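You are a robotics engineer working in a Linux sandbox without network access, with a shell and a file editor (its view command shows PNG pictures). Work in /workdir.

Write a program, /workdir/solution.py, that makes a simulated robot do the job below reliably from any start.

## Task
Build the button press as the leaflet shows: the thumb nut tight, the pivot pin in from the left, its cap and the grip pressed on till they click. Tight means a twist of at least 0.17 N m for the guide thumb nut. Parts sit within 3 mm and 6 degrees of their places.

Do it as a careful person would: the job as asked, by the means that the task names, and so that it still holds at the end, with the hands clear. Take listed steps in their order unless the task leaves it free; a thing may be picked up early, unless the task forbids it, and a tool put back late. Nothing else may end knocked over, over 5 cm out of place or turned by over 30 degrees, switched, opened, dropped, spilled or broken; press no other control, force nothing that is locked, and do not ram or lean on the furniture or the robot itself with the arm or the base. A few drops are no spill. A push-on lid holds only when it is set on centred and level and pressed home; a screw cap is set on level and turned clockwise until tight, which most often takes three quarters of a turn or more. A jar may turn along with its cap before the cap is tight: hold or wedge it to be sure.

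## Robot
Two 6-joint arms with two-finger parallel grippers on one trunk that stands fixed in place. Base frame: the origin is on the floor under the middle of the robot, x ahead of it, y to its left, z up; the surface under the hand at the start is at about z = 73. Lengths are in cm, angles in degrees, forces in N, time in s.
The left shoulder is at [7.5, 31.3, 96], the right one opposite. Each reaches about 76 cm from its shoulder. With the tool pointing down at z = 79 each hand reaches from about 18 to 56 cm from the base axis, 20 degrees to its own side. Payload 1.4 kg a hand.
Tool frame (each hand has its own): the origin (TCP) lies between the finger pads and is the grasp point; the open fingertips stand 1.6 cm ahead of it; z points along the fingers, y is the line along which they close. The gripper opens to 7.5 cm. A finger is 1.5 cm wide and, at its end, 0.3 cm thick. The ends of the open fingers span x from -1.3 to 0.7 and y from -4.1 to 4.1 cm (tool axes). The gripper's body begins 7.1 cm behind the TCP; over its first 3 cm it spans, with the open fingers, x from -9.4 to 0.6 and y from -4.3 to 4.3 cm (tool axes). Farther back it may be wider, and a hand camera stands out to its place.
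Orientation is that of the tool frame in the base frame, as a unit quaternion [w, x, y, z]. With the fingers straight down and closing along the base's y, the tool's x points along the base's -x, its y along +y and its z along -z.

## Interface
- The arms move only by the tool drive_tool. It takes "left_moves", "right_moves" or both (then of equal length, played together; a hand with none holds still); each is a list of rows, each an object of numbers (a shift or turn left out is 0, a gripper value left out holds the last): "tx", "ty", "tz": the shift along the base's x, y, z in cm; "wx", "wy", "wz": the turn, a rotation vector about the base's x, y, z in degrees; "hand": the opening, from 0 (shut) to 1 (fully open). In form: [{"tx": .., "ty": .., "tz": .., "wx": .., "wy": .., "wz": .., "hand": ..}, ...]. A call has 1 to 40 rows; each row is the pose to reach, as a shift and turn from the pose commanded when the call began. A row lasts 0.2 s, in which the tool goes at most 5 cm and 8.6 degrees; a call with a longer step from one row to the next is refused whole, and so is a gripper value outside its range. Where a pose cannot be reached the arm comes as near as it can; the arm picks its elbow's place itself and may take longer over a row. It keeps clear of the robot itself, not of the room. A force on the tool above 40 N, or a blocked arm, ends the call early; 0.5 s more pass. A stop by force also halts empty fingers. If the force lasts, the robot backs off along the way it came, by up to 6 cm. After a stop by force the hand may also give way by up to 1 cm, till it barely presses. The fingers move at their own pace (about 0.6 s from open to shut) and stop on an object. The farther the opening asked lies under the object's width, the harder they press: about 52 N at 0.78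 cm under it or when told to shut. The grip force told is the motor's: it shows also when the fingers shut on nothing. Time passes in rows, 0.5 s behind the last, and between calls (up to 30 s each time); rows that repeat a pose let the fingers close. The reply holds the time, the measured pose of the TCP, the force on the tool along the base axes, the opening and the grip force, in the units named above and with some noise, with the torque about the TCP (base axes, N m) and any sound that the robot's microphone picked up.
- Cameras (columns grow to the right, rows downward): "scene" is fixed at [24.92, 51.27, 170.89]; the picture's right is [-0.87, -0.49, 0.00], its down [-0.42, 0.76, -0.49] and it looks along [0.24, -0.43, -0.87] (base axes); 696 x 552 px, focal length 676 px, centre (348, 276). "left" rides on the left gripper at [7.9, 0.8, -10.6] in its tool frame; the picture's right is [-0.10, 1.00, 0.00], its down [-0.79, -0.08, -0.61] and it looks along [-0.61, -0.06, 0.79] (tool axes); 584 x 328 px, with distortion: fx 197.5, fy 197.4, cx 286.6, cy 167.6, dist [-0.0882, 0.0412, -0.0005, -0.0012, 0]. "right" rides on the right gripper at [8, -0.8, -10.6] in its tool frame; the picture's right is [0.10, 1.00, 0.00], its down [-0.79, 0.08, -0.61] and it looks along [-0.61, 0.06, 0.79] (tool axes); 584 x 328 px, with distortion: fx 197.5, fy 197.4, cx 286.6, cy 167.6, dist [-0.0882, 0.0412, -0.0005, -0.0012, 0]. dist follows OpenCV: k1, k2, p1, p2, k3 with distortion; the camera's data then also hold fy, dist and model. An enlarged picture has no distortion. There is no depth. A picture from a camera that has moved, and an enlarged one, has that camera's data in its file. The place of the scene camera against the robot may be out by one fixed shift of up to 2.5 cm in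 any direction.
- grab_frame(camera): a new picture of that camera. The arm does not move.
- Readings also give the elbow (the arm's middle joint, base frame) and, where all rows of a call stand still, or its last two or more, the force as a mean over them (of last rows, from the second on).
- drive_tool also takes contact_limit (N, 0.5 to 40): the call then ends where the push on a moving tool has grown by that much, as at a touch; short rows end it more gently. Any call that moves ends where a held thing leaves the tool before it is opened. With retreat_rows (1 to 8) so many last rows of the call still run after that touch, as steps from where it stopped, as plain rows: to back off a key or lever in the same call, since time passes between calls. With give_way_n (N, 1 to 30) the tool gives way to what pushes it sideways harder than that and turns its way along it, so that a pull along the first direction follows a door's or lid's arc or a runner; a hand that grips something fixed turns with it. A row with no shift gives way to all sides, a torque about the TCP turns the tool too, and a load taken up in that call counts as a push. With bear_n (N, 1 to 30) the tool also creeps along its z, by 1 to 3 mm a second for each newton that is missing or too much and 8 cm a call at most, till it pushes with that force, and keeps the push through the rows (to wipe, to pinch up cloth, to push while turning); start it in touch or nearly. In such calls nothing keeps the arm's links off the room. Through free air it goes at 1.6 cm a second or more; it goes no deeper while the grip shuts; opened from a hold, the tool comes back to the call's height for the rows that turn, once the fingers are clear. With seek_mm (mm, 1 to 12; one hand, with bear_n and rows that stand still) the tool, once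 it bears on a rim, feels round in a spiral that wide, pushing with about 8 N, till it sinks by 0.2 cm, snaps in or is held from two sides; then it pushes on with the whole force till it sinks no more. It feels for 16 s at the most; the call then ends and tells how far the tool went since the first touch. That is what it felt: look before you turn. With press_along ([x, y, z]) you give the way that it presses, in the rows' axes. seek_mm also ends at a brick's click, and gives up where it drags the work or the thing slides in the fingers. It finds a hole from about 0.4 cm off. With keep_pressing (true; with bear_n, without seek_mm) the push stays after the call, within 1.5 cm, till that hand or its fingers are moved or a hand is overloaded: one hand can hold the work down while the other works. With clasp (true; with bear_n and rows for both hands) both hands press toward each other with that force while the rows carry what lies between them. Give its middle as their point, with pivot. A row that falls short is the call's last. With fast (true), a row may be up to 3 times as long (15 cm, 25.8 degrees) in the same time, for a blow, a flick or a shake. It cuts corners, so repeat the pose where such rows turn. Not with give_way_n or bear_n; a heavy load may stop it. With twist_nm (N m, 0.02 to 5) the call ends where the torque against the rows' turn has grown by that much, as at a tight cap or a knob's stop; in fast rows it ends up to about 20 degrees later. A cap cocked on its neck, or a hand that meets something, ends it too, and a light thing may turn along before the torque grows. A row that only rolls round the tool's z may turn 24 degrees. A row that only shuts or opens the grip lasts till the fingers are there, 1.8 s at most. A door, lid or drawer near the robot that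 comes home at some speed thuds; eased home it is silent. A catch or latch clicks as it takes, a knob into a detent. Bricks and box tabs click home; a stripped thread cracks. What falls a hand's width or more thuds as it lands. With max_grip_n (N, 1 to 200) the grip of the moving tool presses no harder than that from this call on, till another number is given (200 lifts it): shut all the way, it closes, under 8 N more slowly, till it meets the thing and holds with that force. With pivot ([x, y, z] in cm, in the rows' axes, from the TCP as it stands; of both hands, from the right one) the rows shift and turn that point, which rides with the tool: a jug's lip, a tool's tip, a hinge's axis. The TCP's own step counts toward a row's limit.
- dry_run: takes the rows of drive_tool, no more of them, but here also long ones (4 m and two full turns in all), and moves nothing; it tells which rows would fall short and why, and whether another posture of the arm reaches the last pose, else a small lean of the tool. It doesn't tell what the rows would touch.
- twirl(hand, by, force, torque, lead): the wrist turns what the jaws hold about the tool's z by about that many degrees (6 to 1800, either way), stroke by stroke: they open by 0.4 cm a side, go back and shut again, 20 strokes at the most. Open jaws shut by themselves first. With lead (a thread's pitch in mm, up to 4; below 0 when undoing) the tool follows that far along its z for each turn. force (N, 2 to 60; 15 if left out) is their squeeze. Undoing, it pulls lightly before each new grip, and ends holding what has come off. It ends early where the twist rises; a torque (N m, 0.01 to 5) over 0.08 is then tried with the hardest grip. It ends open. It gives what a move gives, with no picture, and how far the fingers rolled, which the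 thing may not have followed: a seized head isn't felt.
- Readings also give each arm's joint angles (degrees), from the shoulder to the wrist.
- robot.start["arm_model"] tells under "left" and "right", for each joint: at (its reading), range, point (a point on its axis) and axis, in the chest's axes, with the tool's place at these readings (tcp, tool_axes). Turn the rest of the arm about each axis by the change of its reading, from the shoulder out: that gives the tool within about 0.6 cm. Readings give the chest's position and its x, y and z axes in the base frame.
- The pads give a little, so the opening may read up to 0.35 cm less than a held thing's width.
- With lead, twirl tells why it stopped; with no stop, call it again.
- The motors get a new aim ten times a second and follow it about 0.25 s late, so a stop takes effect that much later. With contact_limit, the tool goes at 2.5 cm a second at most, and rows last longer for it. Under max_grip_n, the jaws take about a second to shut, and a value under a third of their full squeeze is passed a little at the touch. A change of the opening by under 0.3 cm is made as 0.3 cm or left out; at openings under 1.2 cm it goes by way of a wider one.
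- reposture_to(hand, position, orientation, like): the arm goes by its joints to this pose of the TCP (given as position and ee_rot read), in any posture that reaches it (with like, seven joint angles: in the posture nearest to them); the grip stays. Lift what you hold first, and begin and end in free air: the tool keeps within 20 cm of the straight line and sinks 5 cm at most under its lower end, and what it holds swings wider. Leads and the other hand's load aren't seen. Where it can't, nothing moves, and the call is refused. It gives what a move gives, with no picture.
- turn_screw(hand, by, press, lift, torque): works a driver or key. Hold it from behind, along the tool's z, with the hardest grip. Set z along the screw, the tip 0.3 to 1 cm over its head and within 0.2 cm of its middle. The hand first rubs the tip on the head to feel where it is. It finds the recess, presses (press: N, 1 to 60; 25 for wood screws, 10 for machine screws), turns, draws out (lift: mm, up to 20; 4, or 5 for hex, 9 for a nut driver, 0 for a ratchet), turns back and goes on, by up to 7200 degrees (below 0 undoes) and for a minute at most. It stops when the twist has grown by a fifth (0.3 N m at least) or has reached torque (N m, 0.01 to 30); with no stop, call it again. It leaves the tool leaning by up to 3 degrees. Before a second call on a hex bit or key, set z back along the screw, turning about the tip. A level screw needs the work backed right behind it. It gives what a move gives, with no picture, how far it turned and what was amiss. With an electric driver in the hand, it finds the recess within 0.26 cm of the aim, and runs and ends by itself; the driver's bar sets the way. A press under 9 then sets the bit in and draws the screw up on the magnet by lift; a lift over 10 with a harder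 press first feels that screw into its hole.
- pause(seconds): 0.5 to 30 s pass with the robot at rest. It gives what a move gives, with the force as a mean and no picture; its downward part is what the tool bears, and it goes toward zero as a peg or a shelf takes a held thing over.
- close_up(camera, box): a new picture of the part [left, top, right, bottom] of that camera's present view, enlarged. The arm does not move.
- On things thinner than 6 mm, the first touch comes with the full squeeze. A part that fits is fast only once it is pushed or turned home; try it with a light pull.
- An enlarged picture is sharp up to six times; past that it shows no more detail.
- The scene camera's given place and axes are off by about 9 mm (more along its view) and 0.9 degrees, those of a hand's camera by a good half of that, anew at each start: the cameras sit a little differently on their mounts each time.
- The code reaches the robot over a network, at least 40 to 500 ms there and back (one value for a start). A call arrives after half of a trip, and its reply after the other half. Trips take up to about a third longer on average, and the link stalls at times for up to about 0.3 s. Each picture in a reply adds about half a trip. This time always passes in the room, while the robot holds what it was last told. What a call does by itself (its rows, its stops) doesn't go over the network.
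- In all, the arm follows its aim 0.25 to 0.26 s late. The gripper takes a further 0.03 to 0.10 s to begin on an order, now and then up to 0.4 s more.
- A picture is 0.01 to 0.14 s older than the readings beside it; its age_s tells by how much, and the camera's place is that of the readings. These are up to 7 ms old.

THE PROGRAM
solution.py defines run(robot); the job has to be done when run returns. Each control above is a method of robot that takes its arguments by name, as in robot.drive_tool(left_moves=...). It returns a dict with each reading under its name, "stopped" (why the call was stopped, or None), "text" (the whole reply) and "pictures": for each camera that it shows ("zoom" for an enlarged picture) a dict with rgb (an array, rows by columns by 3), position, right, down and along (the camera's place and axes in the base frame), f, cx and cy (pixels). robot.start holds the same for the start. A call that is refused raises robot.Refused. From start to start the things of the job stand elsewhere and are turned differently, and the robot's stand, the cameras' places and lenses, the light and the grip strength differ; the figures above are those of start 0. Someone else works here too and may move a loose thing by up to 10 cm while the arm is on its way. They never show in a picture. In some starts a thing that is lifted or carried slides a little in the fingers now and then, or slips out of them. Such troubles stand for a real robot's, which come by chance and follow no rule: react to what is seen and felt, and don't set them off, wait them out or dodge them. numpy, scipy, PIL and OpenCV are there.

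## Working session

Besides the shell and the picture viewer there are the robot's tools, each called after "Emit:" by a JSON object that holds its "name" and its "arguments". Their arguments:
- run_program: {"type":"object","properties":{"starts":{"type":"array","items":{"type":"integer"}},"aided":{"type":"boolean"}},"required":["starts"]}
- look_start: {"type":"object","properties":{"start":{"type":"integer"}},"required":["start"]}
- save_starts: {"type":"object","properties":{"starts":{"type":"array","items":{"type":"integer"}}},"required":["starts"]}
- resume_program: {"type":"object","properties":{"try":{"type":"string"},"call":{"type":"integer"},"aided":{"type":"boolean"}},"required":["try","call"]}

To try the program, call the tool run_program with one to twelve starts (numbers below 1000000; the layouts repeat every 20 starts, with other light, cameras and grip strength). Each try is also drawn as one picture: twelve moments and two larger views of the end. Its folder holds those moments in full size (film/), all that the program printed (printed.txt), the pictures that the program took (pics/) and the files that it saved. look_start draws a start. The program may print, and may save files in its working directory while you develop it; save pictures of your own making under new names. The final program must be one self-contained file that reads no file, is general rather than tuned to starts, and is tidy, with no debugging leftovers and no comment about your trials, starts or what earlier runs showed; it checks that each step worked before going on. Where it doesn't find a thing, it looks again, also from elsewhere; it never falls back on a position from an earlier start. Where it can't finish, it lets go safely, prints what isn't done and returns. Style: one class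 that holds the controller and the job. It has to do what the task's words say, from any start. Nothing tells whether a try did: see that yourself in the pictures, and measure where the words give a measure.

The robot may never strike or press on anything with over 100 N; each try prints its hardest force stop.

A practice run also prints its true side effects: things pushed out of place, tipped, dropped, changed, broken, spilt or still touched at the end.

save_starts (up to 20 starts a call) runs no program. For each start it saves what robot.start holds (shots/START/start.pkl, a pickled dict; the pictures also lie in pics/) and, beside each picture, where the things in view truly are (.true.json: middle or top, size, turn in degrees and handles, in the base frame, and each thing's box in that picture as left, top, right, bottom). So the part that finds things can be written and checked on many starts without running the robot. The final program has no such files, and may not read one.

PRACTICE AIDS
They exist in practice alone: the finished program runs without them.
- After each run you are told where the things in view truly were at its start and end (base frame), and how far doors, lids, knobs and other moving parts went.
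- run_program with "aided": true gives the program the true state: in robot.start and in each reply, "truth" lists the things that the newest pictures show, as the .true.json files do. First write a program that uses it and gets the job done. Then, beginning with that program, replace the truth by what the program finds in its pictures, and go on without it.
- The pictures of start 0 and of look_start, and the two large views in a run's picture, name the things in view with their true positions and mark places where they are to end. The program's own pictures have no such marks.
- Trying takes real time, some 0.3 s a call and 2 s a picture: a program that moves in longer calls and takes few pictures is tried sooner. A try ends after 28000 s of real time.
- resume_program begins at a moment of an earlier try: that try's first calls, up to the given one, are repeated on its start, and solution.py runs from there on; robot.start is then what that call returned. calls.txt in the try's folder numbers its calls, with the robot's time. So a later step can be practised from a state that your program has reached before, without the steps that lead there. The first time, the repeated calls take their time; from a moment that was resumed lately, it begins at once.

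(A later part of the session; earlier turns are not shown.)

```bash
cd /workdir; cat build.py; python build.py; wc solution.py; awk 'length>130{c++} length>140{d++} length>120{e++} END{print e,c,d}' solution.py; cat src/b_vision.py
```

```text
#!/usr/bin/env python3
"""build.py [tail.py]: src/*.py -> dev/sol.py and solution.py (with the dev tail if given)"""
import sys,glob
code=''.join(open(f).read() for f in sorted(glob.glob('/workdir/src/*.py')))
open('/workdir/dev/sol.py','w').write(code)
if len(sys.argv)>1: code+='\n\n'+open('/workdir/dev/spy.py').read()+'\n'+open(sys.argv[1]).read()
open('/workdir/solution.py','w').write(code)
  2996  20481 163798 solution.py
112 34 6
# ---------------------------------------------------------------- shapes, as the cameras see them
# A shape holds points on its edges (with their direction), on rims (with the normals to both sides), cones and
# points along tubes (these three show only as outlines) and convex solids (which hide what lies behind them).

FACES = 14
NOTHING = dict(edges=np.zeros((0, 6)), rims=np.zeros((0, 4, 3)), cones=np.zeros((0, 9)), tubes=np.zeros((0, 7)),
               solids=np.zeros((0, FACES + 2, 4)))


def join(*shapes):
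    return {k: np.concatenate([NOTHING[k]] + [s[k] for s in shapes if k in s]) for k in NOTHING}


def moved(T, shape):
    edges, rims, cones, tubes, solids = join(shape).values()
    R = T[:3, :3].T
    normals = solids[..., :3] @ R
    return dict(edges=np.c_[apply(T, edges[:, :3]), edges[:, 3:] @ R], rims=rims @ R + np.outer([1, 0, 0, 0], T[:3, 3]),
                cones=np.c_[apply(T, cones[:, :3]), cones[:, 3:6] @ R, cones[:, 6:]],
                tubes=np.c_[apply(T, tubes[:, :3]), tubes[:, 3:6] @ R, tubes[:, 6:]],
                solids=np.concatenate([normals, solids[..., 3:] + (normals @ T[:3, 3])[..., None]], -1))


def wire(points, step=.25):
    points, edges = np.array(points, float), []
        n = max(1, round(np.linalg.norm(b - a) / step))
        edges.append(np.c_[a + (np.arange(n)[:, None] + .5) / n * (b - a), np.tile(unit(b - a), (n, 1))])
    return dict(edges=np.vstack(edges))


def ring(radius, at, axis=Z, step=.12):
    a = np.linspace(0, 2 * np.pi, max(16, round(2 * np.pi * radius / step)), endpoint=False)
    edges = np.c_[radius * np.cos(a), radius * np.sin(a), 0 * a, -np.sin(a), np.cos(a), 0 * a]
    return moved(along(axis, at), dict(edges=edges))


def solid(planes):
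    planes = np.array(planes, float)
    planes /= np.linalg.norm(planes[:, :3], axis=1)[:, None]
    return dict(solids=planes[np.arange(FACES + 2) % len(planes)][None])


def hull(points):
    return solid(np.unique(ConvexHull(points).equations.round(4), axis=0) * [1, 1, 1, -1])


def block(x, y, z):
    return solid([(-1, 0, 0, -x[0]), (1, 0, 0, x[1]), (0, -1, 0, -y[0]), (0, 1, 0, y[1]), (0, 0, -1, -z[0]), (0, 0, 1, z[1])])


def loop(x, y, z):
    return [(x[0], y[0], z), (x[1], y[0], z), (x[1], y[1], z), (x[0], y[1], z), (x[0], y[0], z)]


def brick(x, y, z, step=.25):
    low, high = loop(x, y, z[0]), loop(x, y, z[1])
    return join(block(x, y, z), wire(low, step), wire(high, step), *[wire(pair, step) for pair in zip(low[:4], high)])


def rod(a, b, radius):
    a, b = np.array(a, float), np.array(b, float)
    return dict(cones=np.r_[a, unit(b - a), radius, radius, np.linalg.norm(b - a)][None])


def lathe(profile, at=(0, 0, 0), axis=Z, smooth=False):
    """A turned shape from (radius, height) pairs; a smooth one has an edge only at its foot, and rims elsewhere."""
    shapes = [ring(r, (0, 0, z)) for r, z in profile]
    runs = np.diff([*profile, (0, profile[-1][1])], axis=0)
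    for i in range(1, len(profile)) if smooth else ():
        points, tangents = np.split(shapes[i]['edges'], 2, 1)
        normals = [rise * np.cross(tangents, Z) - run * Z for run, rise in runs[i - 1:i + 1]]
        shapes[i] = dict(rims=np.stack([points, tangents, *normals], 1))
    inset = np.cos(np.pi / FACES)
    for (r0, z0), (r1, z1) in zip(profile, profile[1:]):
        if z1 > z0:
            slope = (r1 - r0) / (z1 - z0)
            sides = [(np.cos(a), np.sin(a), -slope * inset, (r0 - slope * z0) * inset)
                     for a in np.arange(FACES) * 2 * np.pi / FACES]
            shapes += [dict(cones=np.array([[0, 0, z0, 0, 0, 1, r0, r1, z1 - z0]])),
                       solid(sides + [(0, 0, -1, -z0), (0, 0, 1, z1)])]
    return moved(along(axis, at), join(*shapes))


def coil(radius, thickness, turns, heights):
    """Wire wound about the z axis, with its middle at these heights after so many turns."""
    t = np.arange(0, turns[-1], .025)
    points = np.c_[radius * turn(2, 360 * t)[..., 0][:, :2], np.interp(t, turns, heights)]
    tubes = np.c_[points, unit(np.gradient(points, axis=0)), 0 * t + thickness / 2]
    return join(dict(tubes=tubes, solids=lathe([(radius - .02, heights[0]), (radius - .02, heights[-1] - .06)])['solids']))


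def variants(shape):
    """The ways in which a shape may show: a coil's wire may begin anywhere around its axis."""
    return [moved(pose(turn(2, a)), shape) for a in range(0, 360, 60)] if len(shape['tubes']) else [shape]


def shadow_of(boxes):
    """Boxes as a shape that only hides."""
    return join(*[moved(b.pose, block(*np.c_[-b.half, b.half])) for b in boxes])


def hidden(points, eye, solids, grow=-.015):
    """Which points have a solid between them and the eye."""
    if not len(solids) or not len(points):
        return np.zeros(len(points), bool)
    normals, points = np.float32(solids[..., :3].reshape(-1, 3).T), np.float32(points)
    room = np.float32(solids[..., 3].ravel() + grow) - points @ normals
    rate = (np.float32(eye) - points) @ normals
    t = (room / np.where(np.abs(rate) < 1e-9, np.float32(1e-9), rate)).reshape(len(points), len(solids), -1)
    entering = rate.reshape(t.shape) <= -1e-9
    return (np.where(entering, t, 0).max(2) < np.where(entering, 1, t).min(2)).any(1)


def contour(shape, eye):
    """Edge points of a shape, with its outlines as the eye sees them."""
    rims = shape['rims']
    rims = rims[(rims[:, 2:] * (eye - rims[:, :1])).sum(2).prod(1) < 0]
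    middle, tangent, radius = np.split(shape['tubes'], [3, 6], 1)
    across = radius * unit(np.cross(tangent, eye - middle))
    edges = [shape['edges'], rims[:, :2].reshape(-1, 6), np.c_[middle + across, tangent], np.c_[middle - across, tangent]]
    for cone in shape['cones']:
        foot, axis, (r0, r1, height) = cone[:3], cone[3:6], cone[6:]
        rise = (eye - foot) @ axis
        side = eye - foot - axis * rise
        cos = (r0 + (r1 - r0) / height * rise) / max(np.linalg.norm(side), 1e-9)
        if abs(cos) < 1:
            f = np.linspace(0, 1, 2 * max(1, round(height / (.1 if height < 3 else .25))) + 1)[1::2, None]
            side = unit(side)
            across = np.sqrt(1 - cos ** 2) * np.cross(axis, side)
            for out in (side * cos + across, side * cos - across):
                line = axis * height + out * (r1 - r0)
                edges.append(np.c_[foot + out * r0 + f * line, np.tile(unit(line), (len(f), 1))])
    return np.vstack(edges)


# ---------------------------------------------------------------- matching shapes to pictures
# A view is a dict: the picture, its gradients, the lens, the camera's pose and the cover that may hide things.

Match = namedtuple('Match', 'pose score count information')


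def make_view(picture, camera):
    rgb = np.asarray(picture['rgb'])
    image = cv2.GaussianBlur(np.log(rgb.astype(np.float32) + 25), (0, 0), 1.)
    gx, gy = cv2.Sobel(image, -1, 1, 0, scale=1 / 8), cv2.Sobel(image, -1, 0, 1, scale=1 / 8)
    total = np.ones((1, 3), np.float32)
    tensor = cv2.merge([cv2.transform(product, total) for product in (gx * gx, gx * gy, gy * gy)])
    grain = np.sqrt(np.percentile(tensor[::3, ::3, 0] + tensor[::3, ::3, 2], 40))
    return dict(rgb=rgb, tensor=tensor, grain=max(.002, 1.5 * float(grain)), camera=camera, cover=NOTHING, maps={},
                f=picture['f'], centre=np.array([picture['cx'], picture['cy']]) - .5, size=np.array(rgb.shape[1::-1]))


def project(view, points):
    seen = apply(inverse(view['camera']), points)
    return view['centre'] + view['f'] * seen[..., :2] / np.maximum(seen[..., 2:], .5)


def on_level(view, pixels, z):
    """Where the rays through pixels meet the height z."""
    pixels = np.asarray(pixels, float)
    rays = np.concatenate([(pixels - view['centre']) / view['f'], np.ones(pixels.shape[:-1] + (1,))], -1)
    rays, eye = rays @ view['camera'][:3, :3].T, view['camera'][:3, 3]
    return eye + rays * (z - eye[2]) / np.minimum(rays[..., 2:], -1e-3)


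def in_view(view, points, border=3):
    uv = project(view, points)
    ahead = (points - view['camera'][:3, 3]) @ view['camera'][:3, 2] > 2
    return ahead & ((uv > border) & (uv < view['size'] - 1 - border)).all(-1)


def outline(shape, T, view, border=3):
    """The edge points of a shape at T that the view shows."""
    eye = apply(inverse(T), view['camera'][:3, 3])
    edges = contour(shape, eye)
    edges = edges[in_view(view, apply(T, edges[:, :3]), border)]
    edges = edges[np.abs((unit(eye - edges[:, :3]) * edges[:, 3:]).sum(1)) < .97]
    edges = edges[~hidden(edges[:, :3], eye, shape['solids'])]
    return edges[~hidden(apply(T, edges[:, :3]), view['camera'][:3, 3], view['cover']['solids'], .03)]


def pixels_of(view, T, edges):
    """Pixels of edge points and the normals there."""
    uv = project(view, apply(T, edges[:, :3]))
    tangent = unit(project(view, apply(T, edges[:, :3] + .01 * edges[:, 3:])) - uv)
    return uv, np.c_[-tangent[:, 1], tangent[:, 0]]


def contrast(tensor, nx, ny):
    across = tensor[..., 0] * nx * nx + 2 * tensor[..., 1] * nx * ny + tensor[..., 2] * ny * ny
    return np.sqrt(np.maximum(3 * across - 2 * (tensor[..., 0] + tensor[..., 2]), 0))


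def strength(view, value):
    value = np.maximum(value - .7 * view['grain'], 0)
    return value / (value + 2.5 * view['grain'])


def crossings(view, uv, normals, reach):
    """Offsets and strengths of the picture's edges along each normal."""
    steps = np.arange(-reach - 1, reach + 2.)
    grid = np.float32(uv[:, None] + normals[:, None] * steps[:, None])
    tangent = np.float32(normals[:, None, ::-1] * [1, -1])
    tensor = sum(cv2.remap(view['tensor'], grid + k * tangent, None, cv2.INTER_LINEAR) for k in (-2, 0, 2)) / 3
    value = contrast(tensor, normals[:, :1], normals[:, 1:])
    before, here, after = value[:, :-2], value[:, 1:-1], value[:, 2:]
    peak = (here >= before) & (here > after)
    fine = .5 * (before - after) / np.minimum(before - 2 * here + after, -1e-9)
    return steps[1:-1] + np.where(peak, fine, 0), np.where(peak, strength(view, here), 0)


def fit(shape, T, view, trust, widths=(4, 2, 1)):
    """Draws a shape's edges onto those of the view; trust is the information of the pose T, in its own axes."""
    prior = T
    for width in widths:
        edges = outline(shape, T, view)
        if not len(edges):
            return Match(T, 0., 0, np.zeros((6, 6)))
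        points, (uv, normals) = edges[:, :3], pixels_of(view, T, edges)
        offsets, strengths = crossings(view, uv, normals, int(2.5 * width + 2))
        for _ in range(4):
            M = inverse(view['camera']) @ T
            seen = apply(M, points)
            errors = offsets - ((project(view, apply(T, points)) - uv) * normals).sum(1)[:, None]
            likeness = strengths * np.exp(-.5 * (errors / width) ** 2)
            best = np.arange(len(points)), likeness.argmax(1)
            J = (np.c_[normals, -(normals * seen[:, :2]).sum(1) / seen[:, 2]] * view['f'] / seen[:, 2:]) @ M[:3, :3]
            J = np.c_[J, np.radians(np.cross(points, J))]
            weight = .3 * likeness[best] / width ** 2
            information = J.T @ (J * weight[:, None])
            T = nudge(T, np.linalg.solve(information + trust, J.T @ (weight * errors[best]) - trust @ between(prior, T)))
    return Match(T, float(likeness[best].mean()), len(points), information)


def trust_of(*spread):
    return np.diag(1 / np.array(spread, float) ** 2)


def edge_maps(view, cell):
    """Edge strength in eight directions, pooled over cells of that many pixels."""
    if cell not in view['maps']:
        maps = [strength(view, contrast(view['tensor'], np.float32(np.cos(a)), np.float32(np.sin(a))))
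                for a in np.arange(8) * np.pi / 8]
        view['maps'][cell] = [cv2.dilate(m, np.ones((cell + 1, cell + 1), np.uint8))[::cell, ::cell] for m in maps]
    return view['maps'][cell]


def sweep(shape, T, view, reach, cell):
    """Scores of the shape's outline when it is slid over the picture by up to reach pixels."""
    edges = outline(shape, T, view, -(reach // 2))
    edges, n = edges[::len(edges) // 200 + 1], reach // cell
    total = np.zeros((2 * n + 1, 2 * n + 1), np.float32)
    if len(edges) < 10:
        return total
    uv, normals = pixels_of(view, T, edges)
    maps = edge_maps(view, cell)
    rows, columns = maps[0].shape
    for (x, y), k in zip(np.round(uv / cell).astype(int), np.round(heading(normals) / 22.5).astype(int) % 8):
        x0, x1, y0, y1 = max(x - n, 0), min(x + n + 1, columns), max(y - n, 0), min(y + n + 1, rows)
        if x1 > x0 and y1 > y0:
            total[y0 - y + n:y1 - y + n, x0 - x + n:x1 - x + n] += maps[k][y0:y1, x0:x1]
    return total / len(edges)


def search(shape, poses, view, reach, trust, middle, level=False, cell=2, tries=4):
    """The best fit from several poses, each slid by up to reach cm across the view (with level: over the table)."""
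    seeds, shapes = [], variants(shape)
    for T, shape in product(poses, shapes):
        centre = apply(T, middle)
        depth = max(apply(inverse(view['camera']), centre)[2], 3.)
        scores = sweep(shape, T, view, int(min(reach * view['f'] / depth, 300)) + cell, cell)
        peaks = np.argwhere((scores == cv2.dilate(scores, np.ones((5, 5)))) & (scores > .75 * scores.max()))
        for y, x in peaks[np.argsort(-scores[tuple(peaks.T)])[:tries]]:
            slide = (np.array([x, y]) - len(scores) // 2) * cell
            step = (on_level(view, project(view, centre) + slide, centre[2]) - centre if level
                    else view['camera'][:3, :2] @ slide * depth / view['f'])
            seeds.append((scores[y, x], shape, shift(step) @ T))
    seeds.sort(key=lambda seed: -seed[0])
    fits = [fit(shape, T, view, trust, (1.5 * cell, 2, 1)) for _, shape, T in seeds[:tries + len(shapes) - 1]]
    return max(fits, key=lambda match: match.score, default=Match(poses[0], 0., 0, np.zeros((6, 6))))


def tints(rgb, white):
    """Which pixels are green, yellow, red, black or grey, if white is the table's colour."""
    r, g, b = np.moveaxis((np.float32(rgb) + 4) / (white + 4), -1, 0)
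    masks = dict(green=(g > 1.22 * r) & (g > 1.04 * b), yellow=(r > 1.25 * b) & (g > 1.12 * b) & (r > .95 * g),
                 red=(r > 1.3 * g) & (g < 1.15 * b))
    plain = ~(masks['green'] | masks['yellow'] | masks['red'])
    return dict(masks, black=~masks['green'] & (r + g + b < 2.1) & (r - b < .15), grey=plain)


def tint_share(view, points, tint):
    """The share of the points at which the view shows that tint."""
    points = points[in_view(view, points)]
    points = points[~hidden(points, view['camera'][:3, 3], view['cover']['solids'])]
    columns, rows = project(view, points).round().astype(int).T
    return tints(view['rgb'][rows, columns], view['white'])[tint].sum() / max(len(points), 1)


def clutter(view, pixels):
    """Strength of the edges that run in more than one direction within that many pixels."""
    xx, xy, yy = np.moveaxis(view['tensor'], -1, 0)
    weight = strength(view, np.sqrt(xx + yy) / 1.5) ** 2 / (xx + yy + 1e-12)
    xx, xy, yy = (cv2.GaussianBlur(product * weight, (0, 0), pixels) for product in (xx, xy, yy))
    return (xx + yy) / 2 - np.hypot((xx - yy) / 2, xy)



def crowding(view, points, level):
    """The share of sharp edges on the table that a view shows around some points, where nothing known lies."""
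    cm = view['f'] / np.linalg.norm(points.mean(0) - view['camera'][:3, 3])
    inside = cv2.fillConvexPoly(np.ones(view['size'][::-1], np.uint8), cv2.convexHull(np.int32(project(view, points))), 0)
    around = np.argwhere(np.abs(cv2.distanceTransform(inside, cv2.DIST_L2, 3) / cm - 1.7) < 1.2)
    around = around[::len(around) // 1500 + 1]
    around = around[~hidden(on_level(view, around[:, ::-1], level + .1), view['camera'][:3, 3], view['cover']['solids'], .5)]
    return (np.sqrt(view['tensor'][tuple(around.T)][:, ::2].sum(1)) > max(5 * view['grain'], .03)).sum() / (len(around) + 50)


def shared_edges(view, shape, T, other, place):
    """The share of a shape's outline at T that runs along the outline of another shape."""
    uv, normals = pixels_of(view, T, outline(shape, T, view))
    others, across = pixels_of(view, place, outline(other, place, dict(view, cover=NOTHING)))
    cm = view['f'] / np.linalg.norm(T[:3, 3] - view['camera'][:3, 3])
    near = np.linalg.norm(uv[:, None] - others, axis=2) < .25 * cm
    return (near & (np.abs(normals @ across.T) > .95)).any(1).sum() / max(len(uv), 1)
```

```bash
cd /workdir; cat src/g_haul.py
```

```text
    # ------------------------------------------------------------ hauling the frame to where both hands can work on it

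    def in_the_way(self, frames, name):
        """How near a loose part comes to the base of the frame at each of its poses."""
        corners = corners_of(boxes_at(self.loose[name], PARTS[name].boxes))
        corners[:, 2] = self.level() + 2
        return distance(apply(inverse(frames), np.unique(corners.round(1), axis=0)), [box_of(*WOOD[:2], (-9, 20))]).min(-1)

    def haul_way(self):
        """Stances on the frame's way home: clear of what must stay, and past as few loose parts as may be."""
        start = stance_of(self.frame())
        staying = [*self.fixtures, *boxes_at(self.loose['block'], PARTS['block'].boxes), box_of((0, TABLE_FRONT), (-99, 99), (0, 99))]
        parts = [name for name in self.loose if name != 'block']

        def costs(ways):
            stances = np.concatenate([np.linspace(ways[:, i], ways[:, i + 1], 8, axis=1) for i in range(3)], 1)
            frames = frame_at(stances, self.level())
            tight = np.maximum(3 - distance(apply(frames, BASE_RIM), staying, 3.).min(-1), 0)
            swept = sum(np.clip(4 - self.in_the_way(frames, name).min(1), 0, 1.5) for name in parts)
            far = np.maximum(np.hypot(stances[..., 0] - 6, 30 - np.abs(stances[..., 1])) - 52, 0).mean(1)
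            off = np.c_[ways[:, -1, :2] - HOME[:2], wrap(ways[:, -1, 2] - HOME[2])] / HOME_SPREAD
            length = np.linalg.norm(np.diff(ways, axis=1) * STANCE_CM, axis=2).sum(1)
            return (tight ** 3).mean(1) * 3 + tight.max(1) + swept + far / 3 + 2 * (off ** 4).sum(1) + (off ** 2).sum(1) + length / 8

        swing, found = wrap(HOME[2] - start[2]), []
        for degrees in [swing, swing, swing - 360 * np.sign(swing) * (abs(swing) > 140)]:
            way = np.linspace(start, [*HOME[:2], start[2] + degrees], 4)
            for width in (8, 6, 5, 4, 3, 2, 2, 1, 1):
                ways = way + self.random.normal(size=(150, 4, 3)) * width / STANCE_CM * [[0], [1], [1], [.4]] * self.random.random((150, 4, 1))
                ways[0] = way
                cost = costs(ways)
                way = ways[cost.argmin()]
            found.append((cost.min(), way))
        way = min(found, key=lambda entry: entry[0])[1]
        marks = np.r_[0, np.cumsum(np.linalg.norm(np.diff(way, axis=0) * STANCE_CM, axis=1) + 1e-9)]
        return np.array([np.interp(np.linspace(0, marks[-1], 2 + int(marks[-1])), marks, column) for column in way.T]).T

    def haul_loads(self, hand, frames, grasp):
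        """For each step from one pose of the frame to the next: the easiest wrench on it, and its share of what the hand bears."""
        feet = apply(frames, FEET)
        wrenches, efforts = [], []
        for before, T, at, to in zip(frames, frames @ grasp, feet, feet[1:]):
            q = joints_for(hand, T)[0]
            forces = np.r_[[-Z], Z - FRICTION * unit(to - at)]
            arms = np.r_[[apply(before, FRAME_MIDDLE + .8 * Y)], at] - T[:3, 3]
            choices = -FOOT_LOADS @ np.c_[forces, np.cross(arms, forces) / 100]
            J = jacobian(hand, q, (0, 0, 0))
            leads = np.degrees(choices @ np.r_[np.degrees(J[:3]) / 100, J[3:]] / STIFFNESS)
            shares = np.c_[leads / MOST_LEAD, choices[:, 3:] @ T[:3, :3] / GRASP_BEARS]
            effort = (shares ** 6).sum(1) ** (1 / 6) + (self.spare_angle(hand, q + leads) < 0)
            wrenches.append(choices[effort.argmin()])
            efforts.append(effort.min())
        return np.array(wrenches), np.array(efforts)

    def haul_grasp(self, way):
        """The hand and the grasp on the frame that take it farthest along a way with ease, and how many stances that is."""
        frames, plans = frame_at(way[:41], self.level()), []
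        for hand in SIDE:
            q, spare = self.reach(hand, frames[:, None] @ HAUL_GRASPS)
            q_back, spare_back = self.reach(hand, frames[0] @ HAUL_GRASPS @ shift(0, 0, -4))
            able = np.logical_and.accumulate((spare > 3) & (np.abs(q[..., 4]) < 65) & (spare_back > 2))
            others = self.obstacles(hand, ['arm', 'frame'])
            for i in np.flatnonzero(able[1]):
                if self.room(hand, np.array([q[0, i], q_back[i]]), 7., boxes_at(frames[0], FRAME_BOXES))[0].min() > .3:
                    count = np.logical_and.accumulate(able[:, i] & (self.room(hand, q[:, i], 7., others)[1] > 1)).sum()
                    if count > 1:
                        efforts = np.repeat(self.haul_loads(hand, frames[:count:2] if count > 2 else frames[:2], HAUL_GRASPS[i])[1], 2)
                        steps = np.arange(1, count)
                        worst = np.maximum.accumulate(np.resize(np.r_[efforts, efforts[-1]], count - 1))
                        cost = worst + 1.5 * np.maximum(worst - .85, 0) + 2.5 * (1 / steps - 1 / len(way)) + self.random.random() / 20
                        plans.append((cost.min(), hand, HAUL_GRASPS[i], steps[cost.argmin()] + 1))
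        if not plans:
            raise Trouble('no hand reaches the frame')
        return min(plans, key=lambda plan: plan[0])[1:]

    def haul(self, way):
        """Takes the frame by its top, bears part of its weight and slides it some way."""
        hand, grasp, count = self.haul_grasp(way)
        before = self.frame()
        q = self.reach(hand, before @ grasp @ shift(0, 0, -4))[0]
        self.clear_of(hand, q)
        self.travel(hand, q, 7.)
        if not self.look_at_frame(hand, apply(before, (0, 3, 17)), 11, 1.) or np.abs(between(before, self.frame())).max() > 2.5:
            return
        self.slide(hand, self.frame() @ grasp, 1.)
        self.settle(hand, self.frame() @ grasp, within=.2)
        self.set_gap(hand, 0, max_grip_n=200)
        if abs(self.gap[hand] - 3.75) < .5:
            self.drag(hand, way[:count] + np.outer(.7 ** np.arange(count), stance_gap(way[0], stance_of(self.frame()))))
        self.follow(hand, self.joints(hand)[None], free=False)
        self.set_gap(hand, FULL_GAP)
        self.slide(hand, self.tool(hand) @ shift(0, 0, -3), 1., free=False)

    def drag(self, hand, way):
        """Slides the held frame through stances, aiming farther ahead where it lags."""
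        grasp, level = inverse(self.frame()) @ self.tool(hand), self.level()
        wrenches = self.haul_loads(hand, frame_at(way, level), grasp)[0]
        rows = [(0, wrenches[0] * share) for share in (.3, .6, .85)] + list(enumerate(wrenches, 1))
        rows += rows[-1:] * 5
        ahead, here = np.zeros(3), way[0]
        for first in range(0, len(rows), 7):
            steps, loads = map(np.array, zip(*rows[first:first + 7]))
            done = self.push(hand, frame_at(way[steps] + ahead, level) @ grasp, (0, 0, 0), loads[:, :3], loads[:, 3:])
            T = self.tool(hand)
            R = turn(2, heading(T[:3, 1]) - heading(grasp[:3, 1]))
            here = stance_of(pose(R, T[:3, 3] - R @ grasp[:3, 3]))
            behind = stance_gap(here, way[steps[-1]])
            if not done or np.linalg.norm(behind * STANCE_CM) > 4.5 or self.gap[hand] < 3:
                break
            ahead += .6 * behind
        if done:
            self.push(hand, self.tool(hand), (0, 0, 0), np.outer([.6, .3, 0], loads[-1, :3]), np.outer([.6, .3, 0], loads[-1, 3:]))
        self.unsettle_frame(1.5, 5, frame_at(here, level))

    def clear_away(self, name, keep_off):
        """Sets a loose part down at a free place where it is easy to take."""
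        _, hand, grasp, skew, place = self.plan(name, 0, keep_off)
        if self.take(hand, name, grasp, skew):
            self.set_down(hand, place, keep_off)

    def bring_home(self):
        """Brings the frame to where both hands can work on it, and first clears its way."""
        way = None
        for _ in range(25):
            here = stance_of(self.frame())
            if (np.abs(stance_gap(here, HOME)) < .8 * HOME_SPREAD).all():
                return
            if way is None or np.linalg.norm(stance_gap(here, way) * STANCE_CM, axis=1).min() > 3.5:
                way = self.haul_way()
            way = way[np.linalg.norm(stance_gap(here, way) * STANCE_CM, axis=1).argmin():]
            if len(way) < 3:
                return
            frames = frame_at(way, self.level())
            hindering = [name for name in self.loose if name != 'block' and self.hinders(frames, name)]
            try:
                if hindering:
                    self.clear_away(hindering[0], [box for T in frames[::-2] for box in boxes_at(T, FRAME_BOXES[:1])])
                else:
                    self.haul(way)
            except Trouble as trouble:
                self.recover(trouble)
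            self.survey()
        raise Trouble('the frame could not be brought within reach')

    def hinders(self, frames, name):
        near = self.in_the_way(frames, name)
        return near.min() < min(2.5, near[0] - .3) or near[-1] < 2.5
```

```bash
cd /workdir; python - <<'E'
t=open('src/b_vision.py').read().replace('\n\n\n\ndef crowding','\n\n\ndef crowding');open('src/b_vision.py','w').write(t)
E
python build.py; cp solution.py /tmp/before.py; awk 'length>130{print FILENAME":"FNR": "$0}' src/*.py
```

```text
src/c_things.py:103:                        for x, y in ((-7, -4.5), (-2, -4.8), (6, -4.8), (11, -4.8)) for tilt in (0, 15, 30) for roll in (-45, 0, 45)])
src/d_core.py:6:     [f'{hand} {kind}' for hand in SIDE for kind in ('joints', 'backlash', 'play', 'mount', 'load')] + ['scene', 'frame', 'focus'])}
src/d_core.py:155:         return self.learn(lambda state: inverse(self.camera(view['name'], state)) @ place(state), measured, match.information, floor)
src/d_core.py:280:         return match.score > .6 and self.learn(lambda state: inverse(self.mount(hand, state)), inverse(view['camera']) @ match.pose,
src/d_core.py:320:             spans = [np.linspace(radius - half, half - radius, 1 + int(2 * half / max(radius, 1)) * (half > radius)) for half in box.half]
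src/d_core.py:420:             via, ways = np.clip(via, np.maximum(LOWEST + 5, [-100, -90, 36, -90, -90, -120]), np.minimum(HIGHEST - 5, [100] + [180] * 5)), []
src/e_find.py:94:         """Points at which a view shows something small that is not known yet: the plainest first, or the nearest to some points."""
src/e_find.py:103:         points = points[order][(on_table(points, 0 if near is None else 6) & (depth < 7) & sharp & (points[:, 0] > self.front))[order]]
src/e_find.py:123:             matches = [match] + [search(part.shape, [swung(match.pose, core_of(name).mean(0), half + a) for a in (0, -4, 4)], view,
src/e_find.py:125:             fits += [(self.worth(name, match, view) * self.credit(name, match, view), levelled(rest, match.pose)) for match in matches]
src/e_find.py:129:         """How far a new match is believed: less if much of it is hidden, if it stands in a pattern or borrows the frame's edges."""
src/e_find.py:174:             if worth > LIKELY and name not in chosen and not refuted and T[0, 3] > self.front and distance(apply(T, core_of(name)), taken).min() > .1:
src/e_find.py:272:                 cost = 4 * hidden(marks, eye, solids, .4).mean() + abs(angle(eye - point, Z) - 50) / 50 + np.linalg.norm(eye - point) / 20
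src/e_find.py:295:         worth, seen, best = max(((*self.match_at(other, view, point, rests[other]), other) for other in rests), key=lambda found: found[0])
src/f_parts.py:13:         cost = np.where(spare > (3 if seating else 5), 2 * np.clip(1 - spare / 16, 0, 1) ** 2 + np.abs(q[0, ..., 4]) / 300, np.inf)
src/f_parts.py:144:         guesses = [shift(0, 0, rise) @ swung(T, middle, a) for a in ((0,) if upright or reach < 1 else (0, -8, 8)) for rise in rises]
src/f_parts.py:145:         match = search(PARTS[name].shape, guesses, view, reach, level_trust(T, 1, .01 if upright else 8), middle, True, tries=3 + len(guesses))
src/f_parts.py:274:             worth = np.minimum(spare, 15) + 2 * free - nearest(places[:, :3, 3], [HANDY * [1, SIDE[hand], 1]]) / 2 - 99 * (spare < 4)
src/f_parts.py:305:         """The worth of pushing a loose part that way where it is held, the hand, and its poses: over the start, at it, at the end."""
src/f_parts.py:465:         self.stroke(hand, seat, [np.r_[rows, (mouth + height) * Z - way * back * behind, np.cross(Z, way) * lean * share, way * push - press * Z]
src/f_parts.py:507:         """Pushes the held part along its seat's axis by stages, rocking it where it sticks; tells whether it got to the height."""
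src/g_haul.py:13:         staying = [*self.fixtures, *boxes_at(self.loose['block'], PARTS['block'].boxes), box_of((0, TABLE_FRONT), (-99, 99), (0, 99))]
src/g_haul.py:24:             return (tight ** 3).mean(1) * 3 + tight.max(1) + swept + far / 3 + 2 * (off ** 4).sum(1) + (off ** 2).sum(1) + length / 8
src/g_haul.py:30:                 ways = way + self.random.normal(size=(150, 4, 3)) * width / STANCE_CM * [[0], [1], [1], [.4]] * self.random.random((150, 4, 1))
src/g_haul.py:40:         """For each step from one pose of the frame to the next: the easiest wrench on it, and its share of what the hand bears."""
src/g_haul.py:68:                         efforts = np.repeat(self.haul_loads(hand, frames[:count:2] if count > 2 else frames[:2], HAUL_GRASPS[i])[1], 2)
src/g_haul.py:71:                         cost = worst + 1.5 * np.maximum(worst - .85, 0) + 2.5 * (1 / steps - 1 / len(way)) + self.random.random() / 20
src/g_haul.py:113:             self.push(hand, self.tool(hand), (0, 0, 0), np.outer([.6, .3, 0], loads[-1, :3]), np.outer([.6, .3, 0], loads[-1, 3:]))
src/h_job.py:69:             level = 2.15 - max(dip(side, [(3, -.25, 2.9, 12, 0, 0), (4, -.25, 2.15, 12, 0, 1), (1, -.25, 2.15, 12, 0, 1)])[2] - 2.25, 0)
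src/h_job.py:70:             off = dip(side, [(2, -.25, level, 12, 0, 1.5), (4, 0, level - .1, 12, 1.2, 1.5), (5, 0, level - .4, 0, .6, 1), (2, 0, level - .5, 0, 0, 1)])
src/h_job.py:125:         grasps = pose(tool_axes(*np.meshgrid([90, -90], np.arange(-60, 76, 5.))), PIVOT + .2 * X).reshape(-1, 4, 4) @ shift(-PINCH)
src/h_job.py:126:         hand, grasp = self.best_of({hand: self.grasp_worth(hand, grasps, FULL_GAP, ['pin', 'cap', 'arm']) for hand in SIDE}, grasps)
src/h_job.py:134:         keys = [(4, .3, 1, 10, 0, 0), (3, -.2, 1, 10, 3, 0), (2, -.2, 1, 10, 3, 0), (5, -.2, .8, 0, 2.5, 0), (4, -.15, 0, 0, 1, 1.5)]
src/h_job.py:135:         self.trace(hand, self.frame() @ grasp @ finger, finger, [(rows, 0, side * out, -back, side * lean, 0, 0, 0, -side * push, ahead)
```

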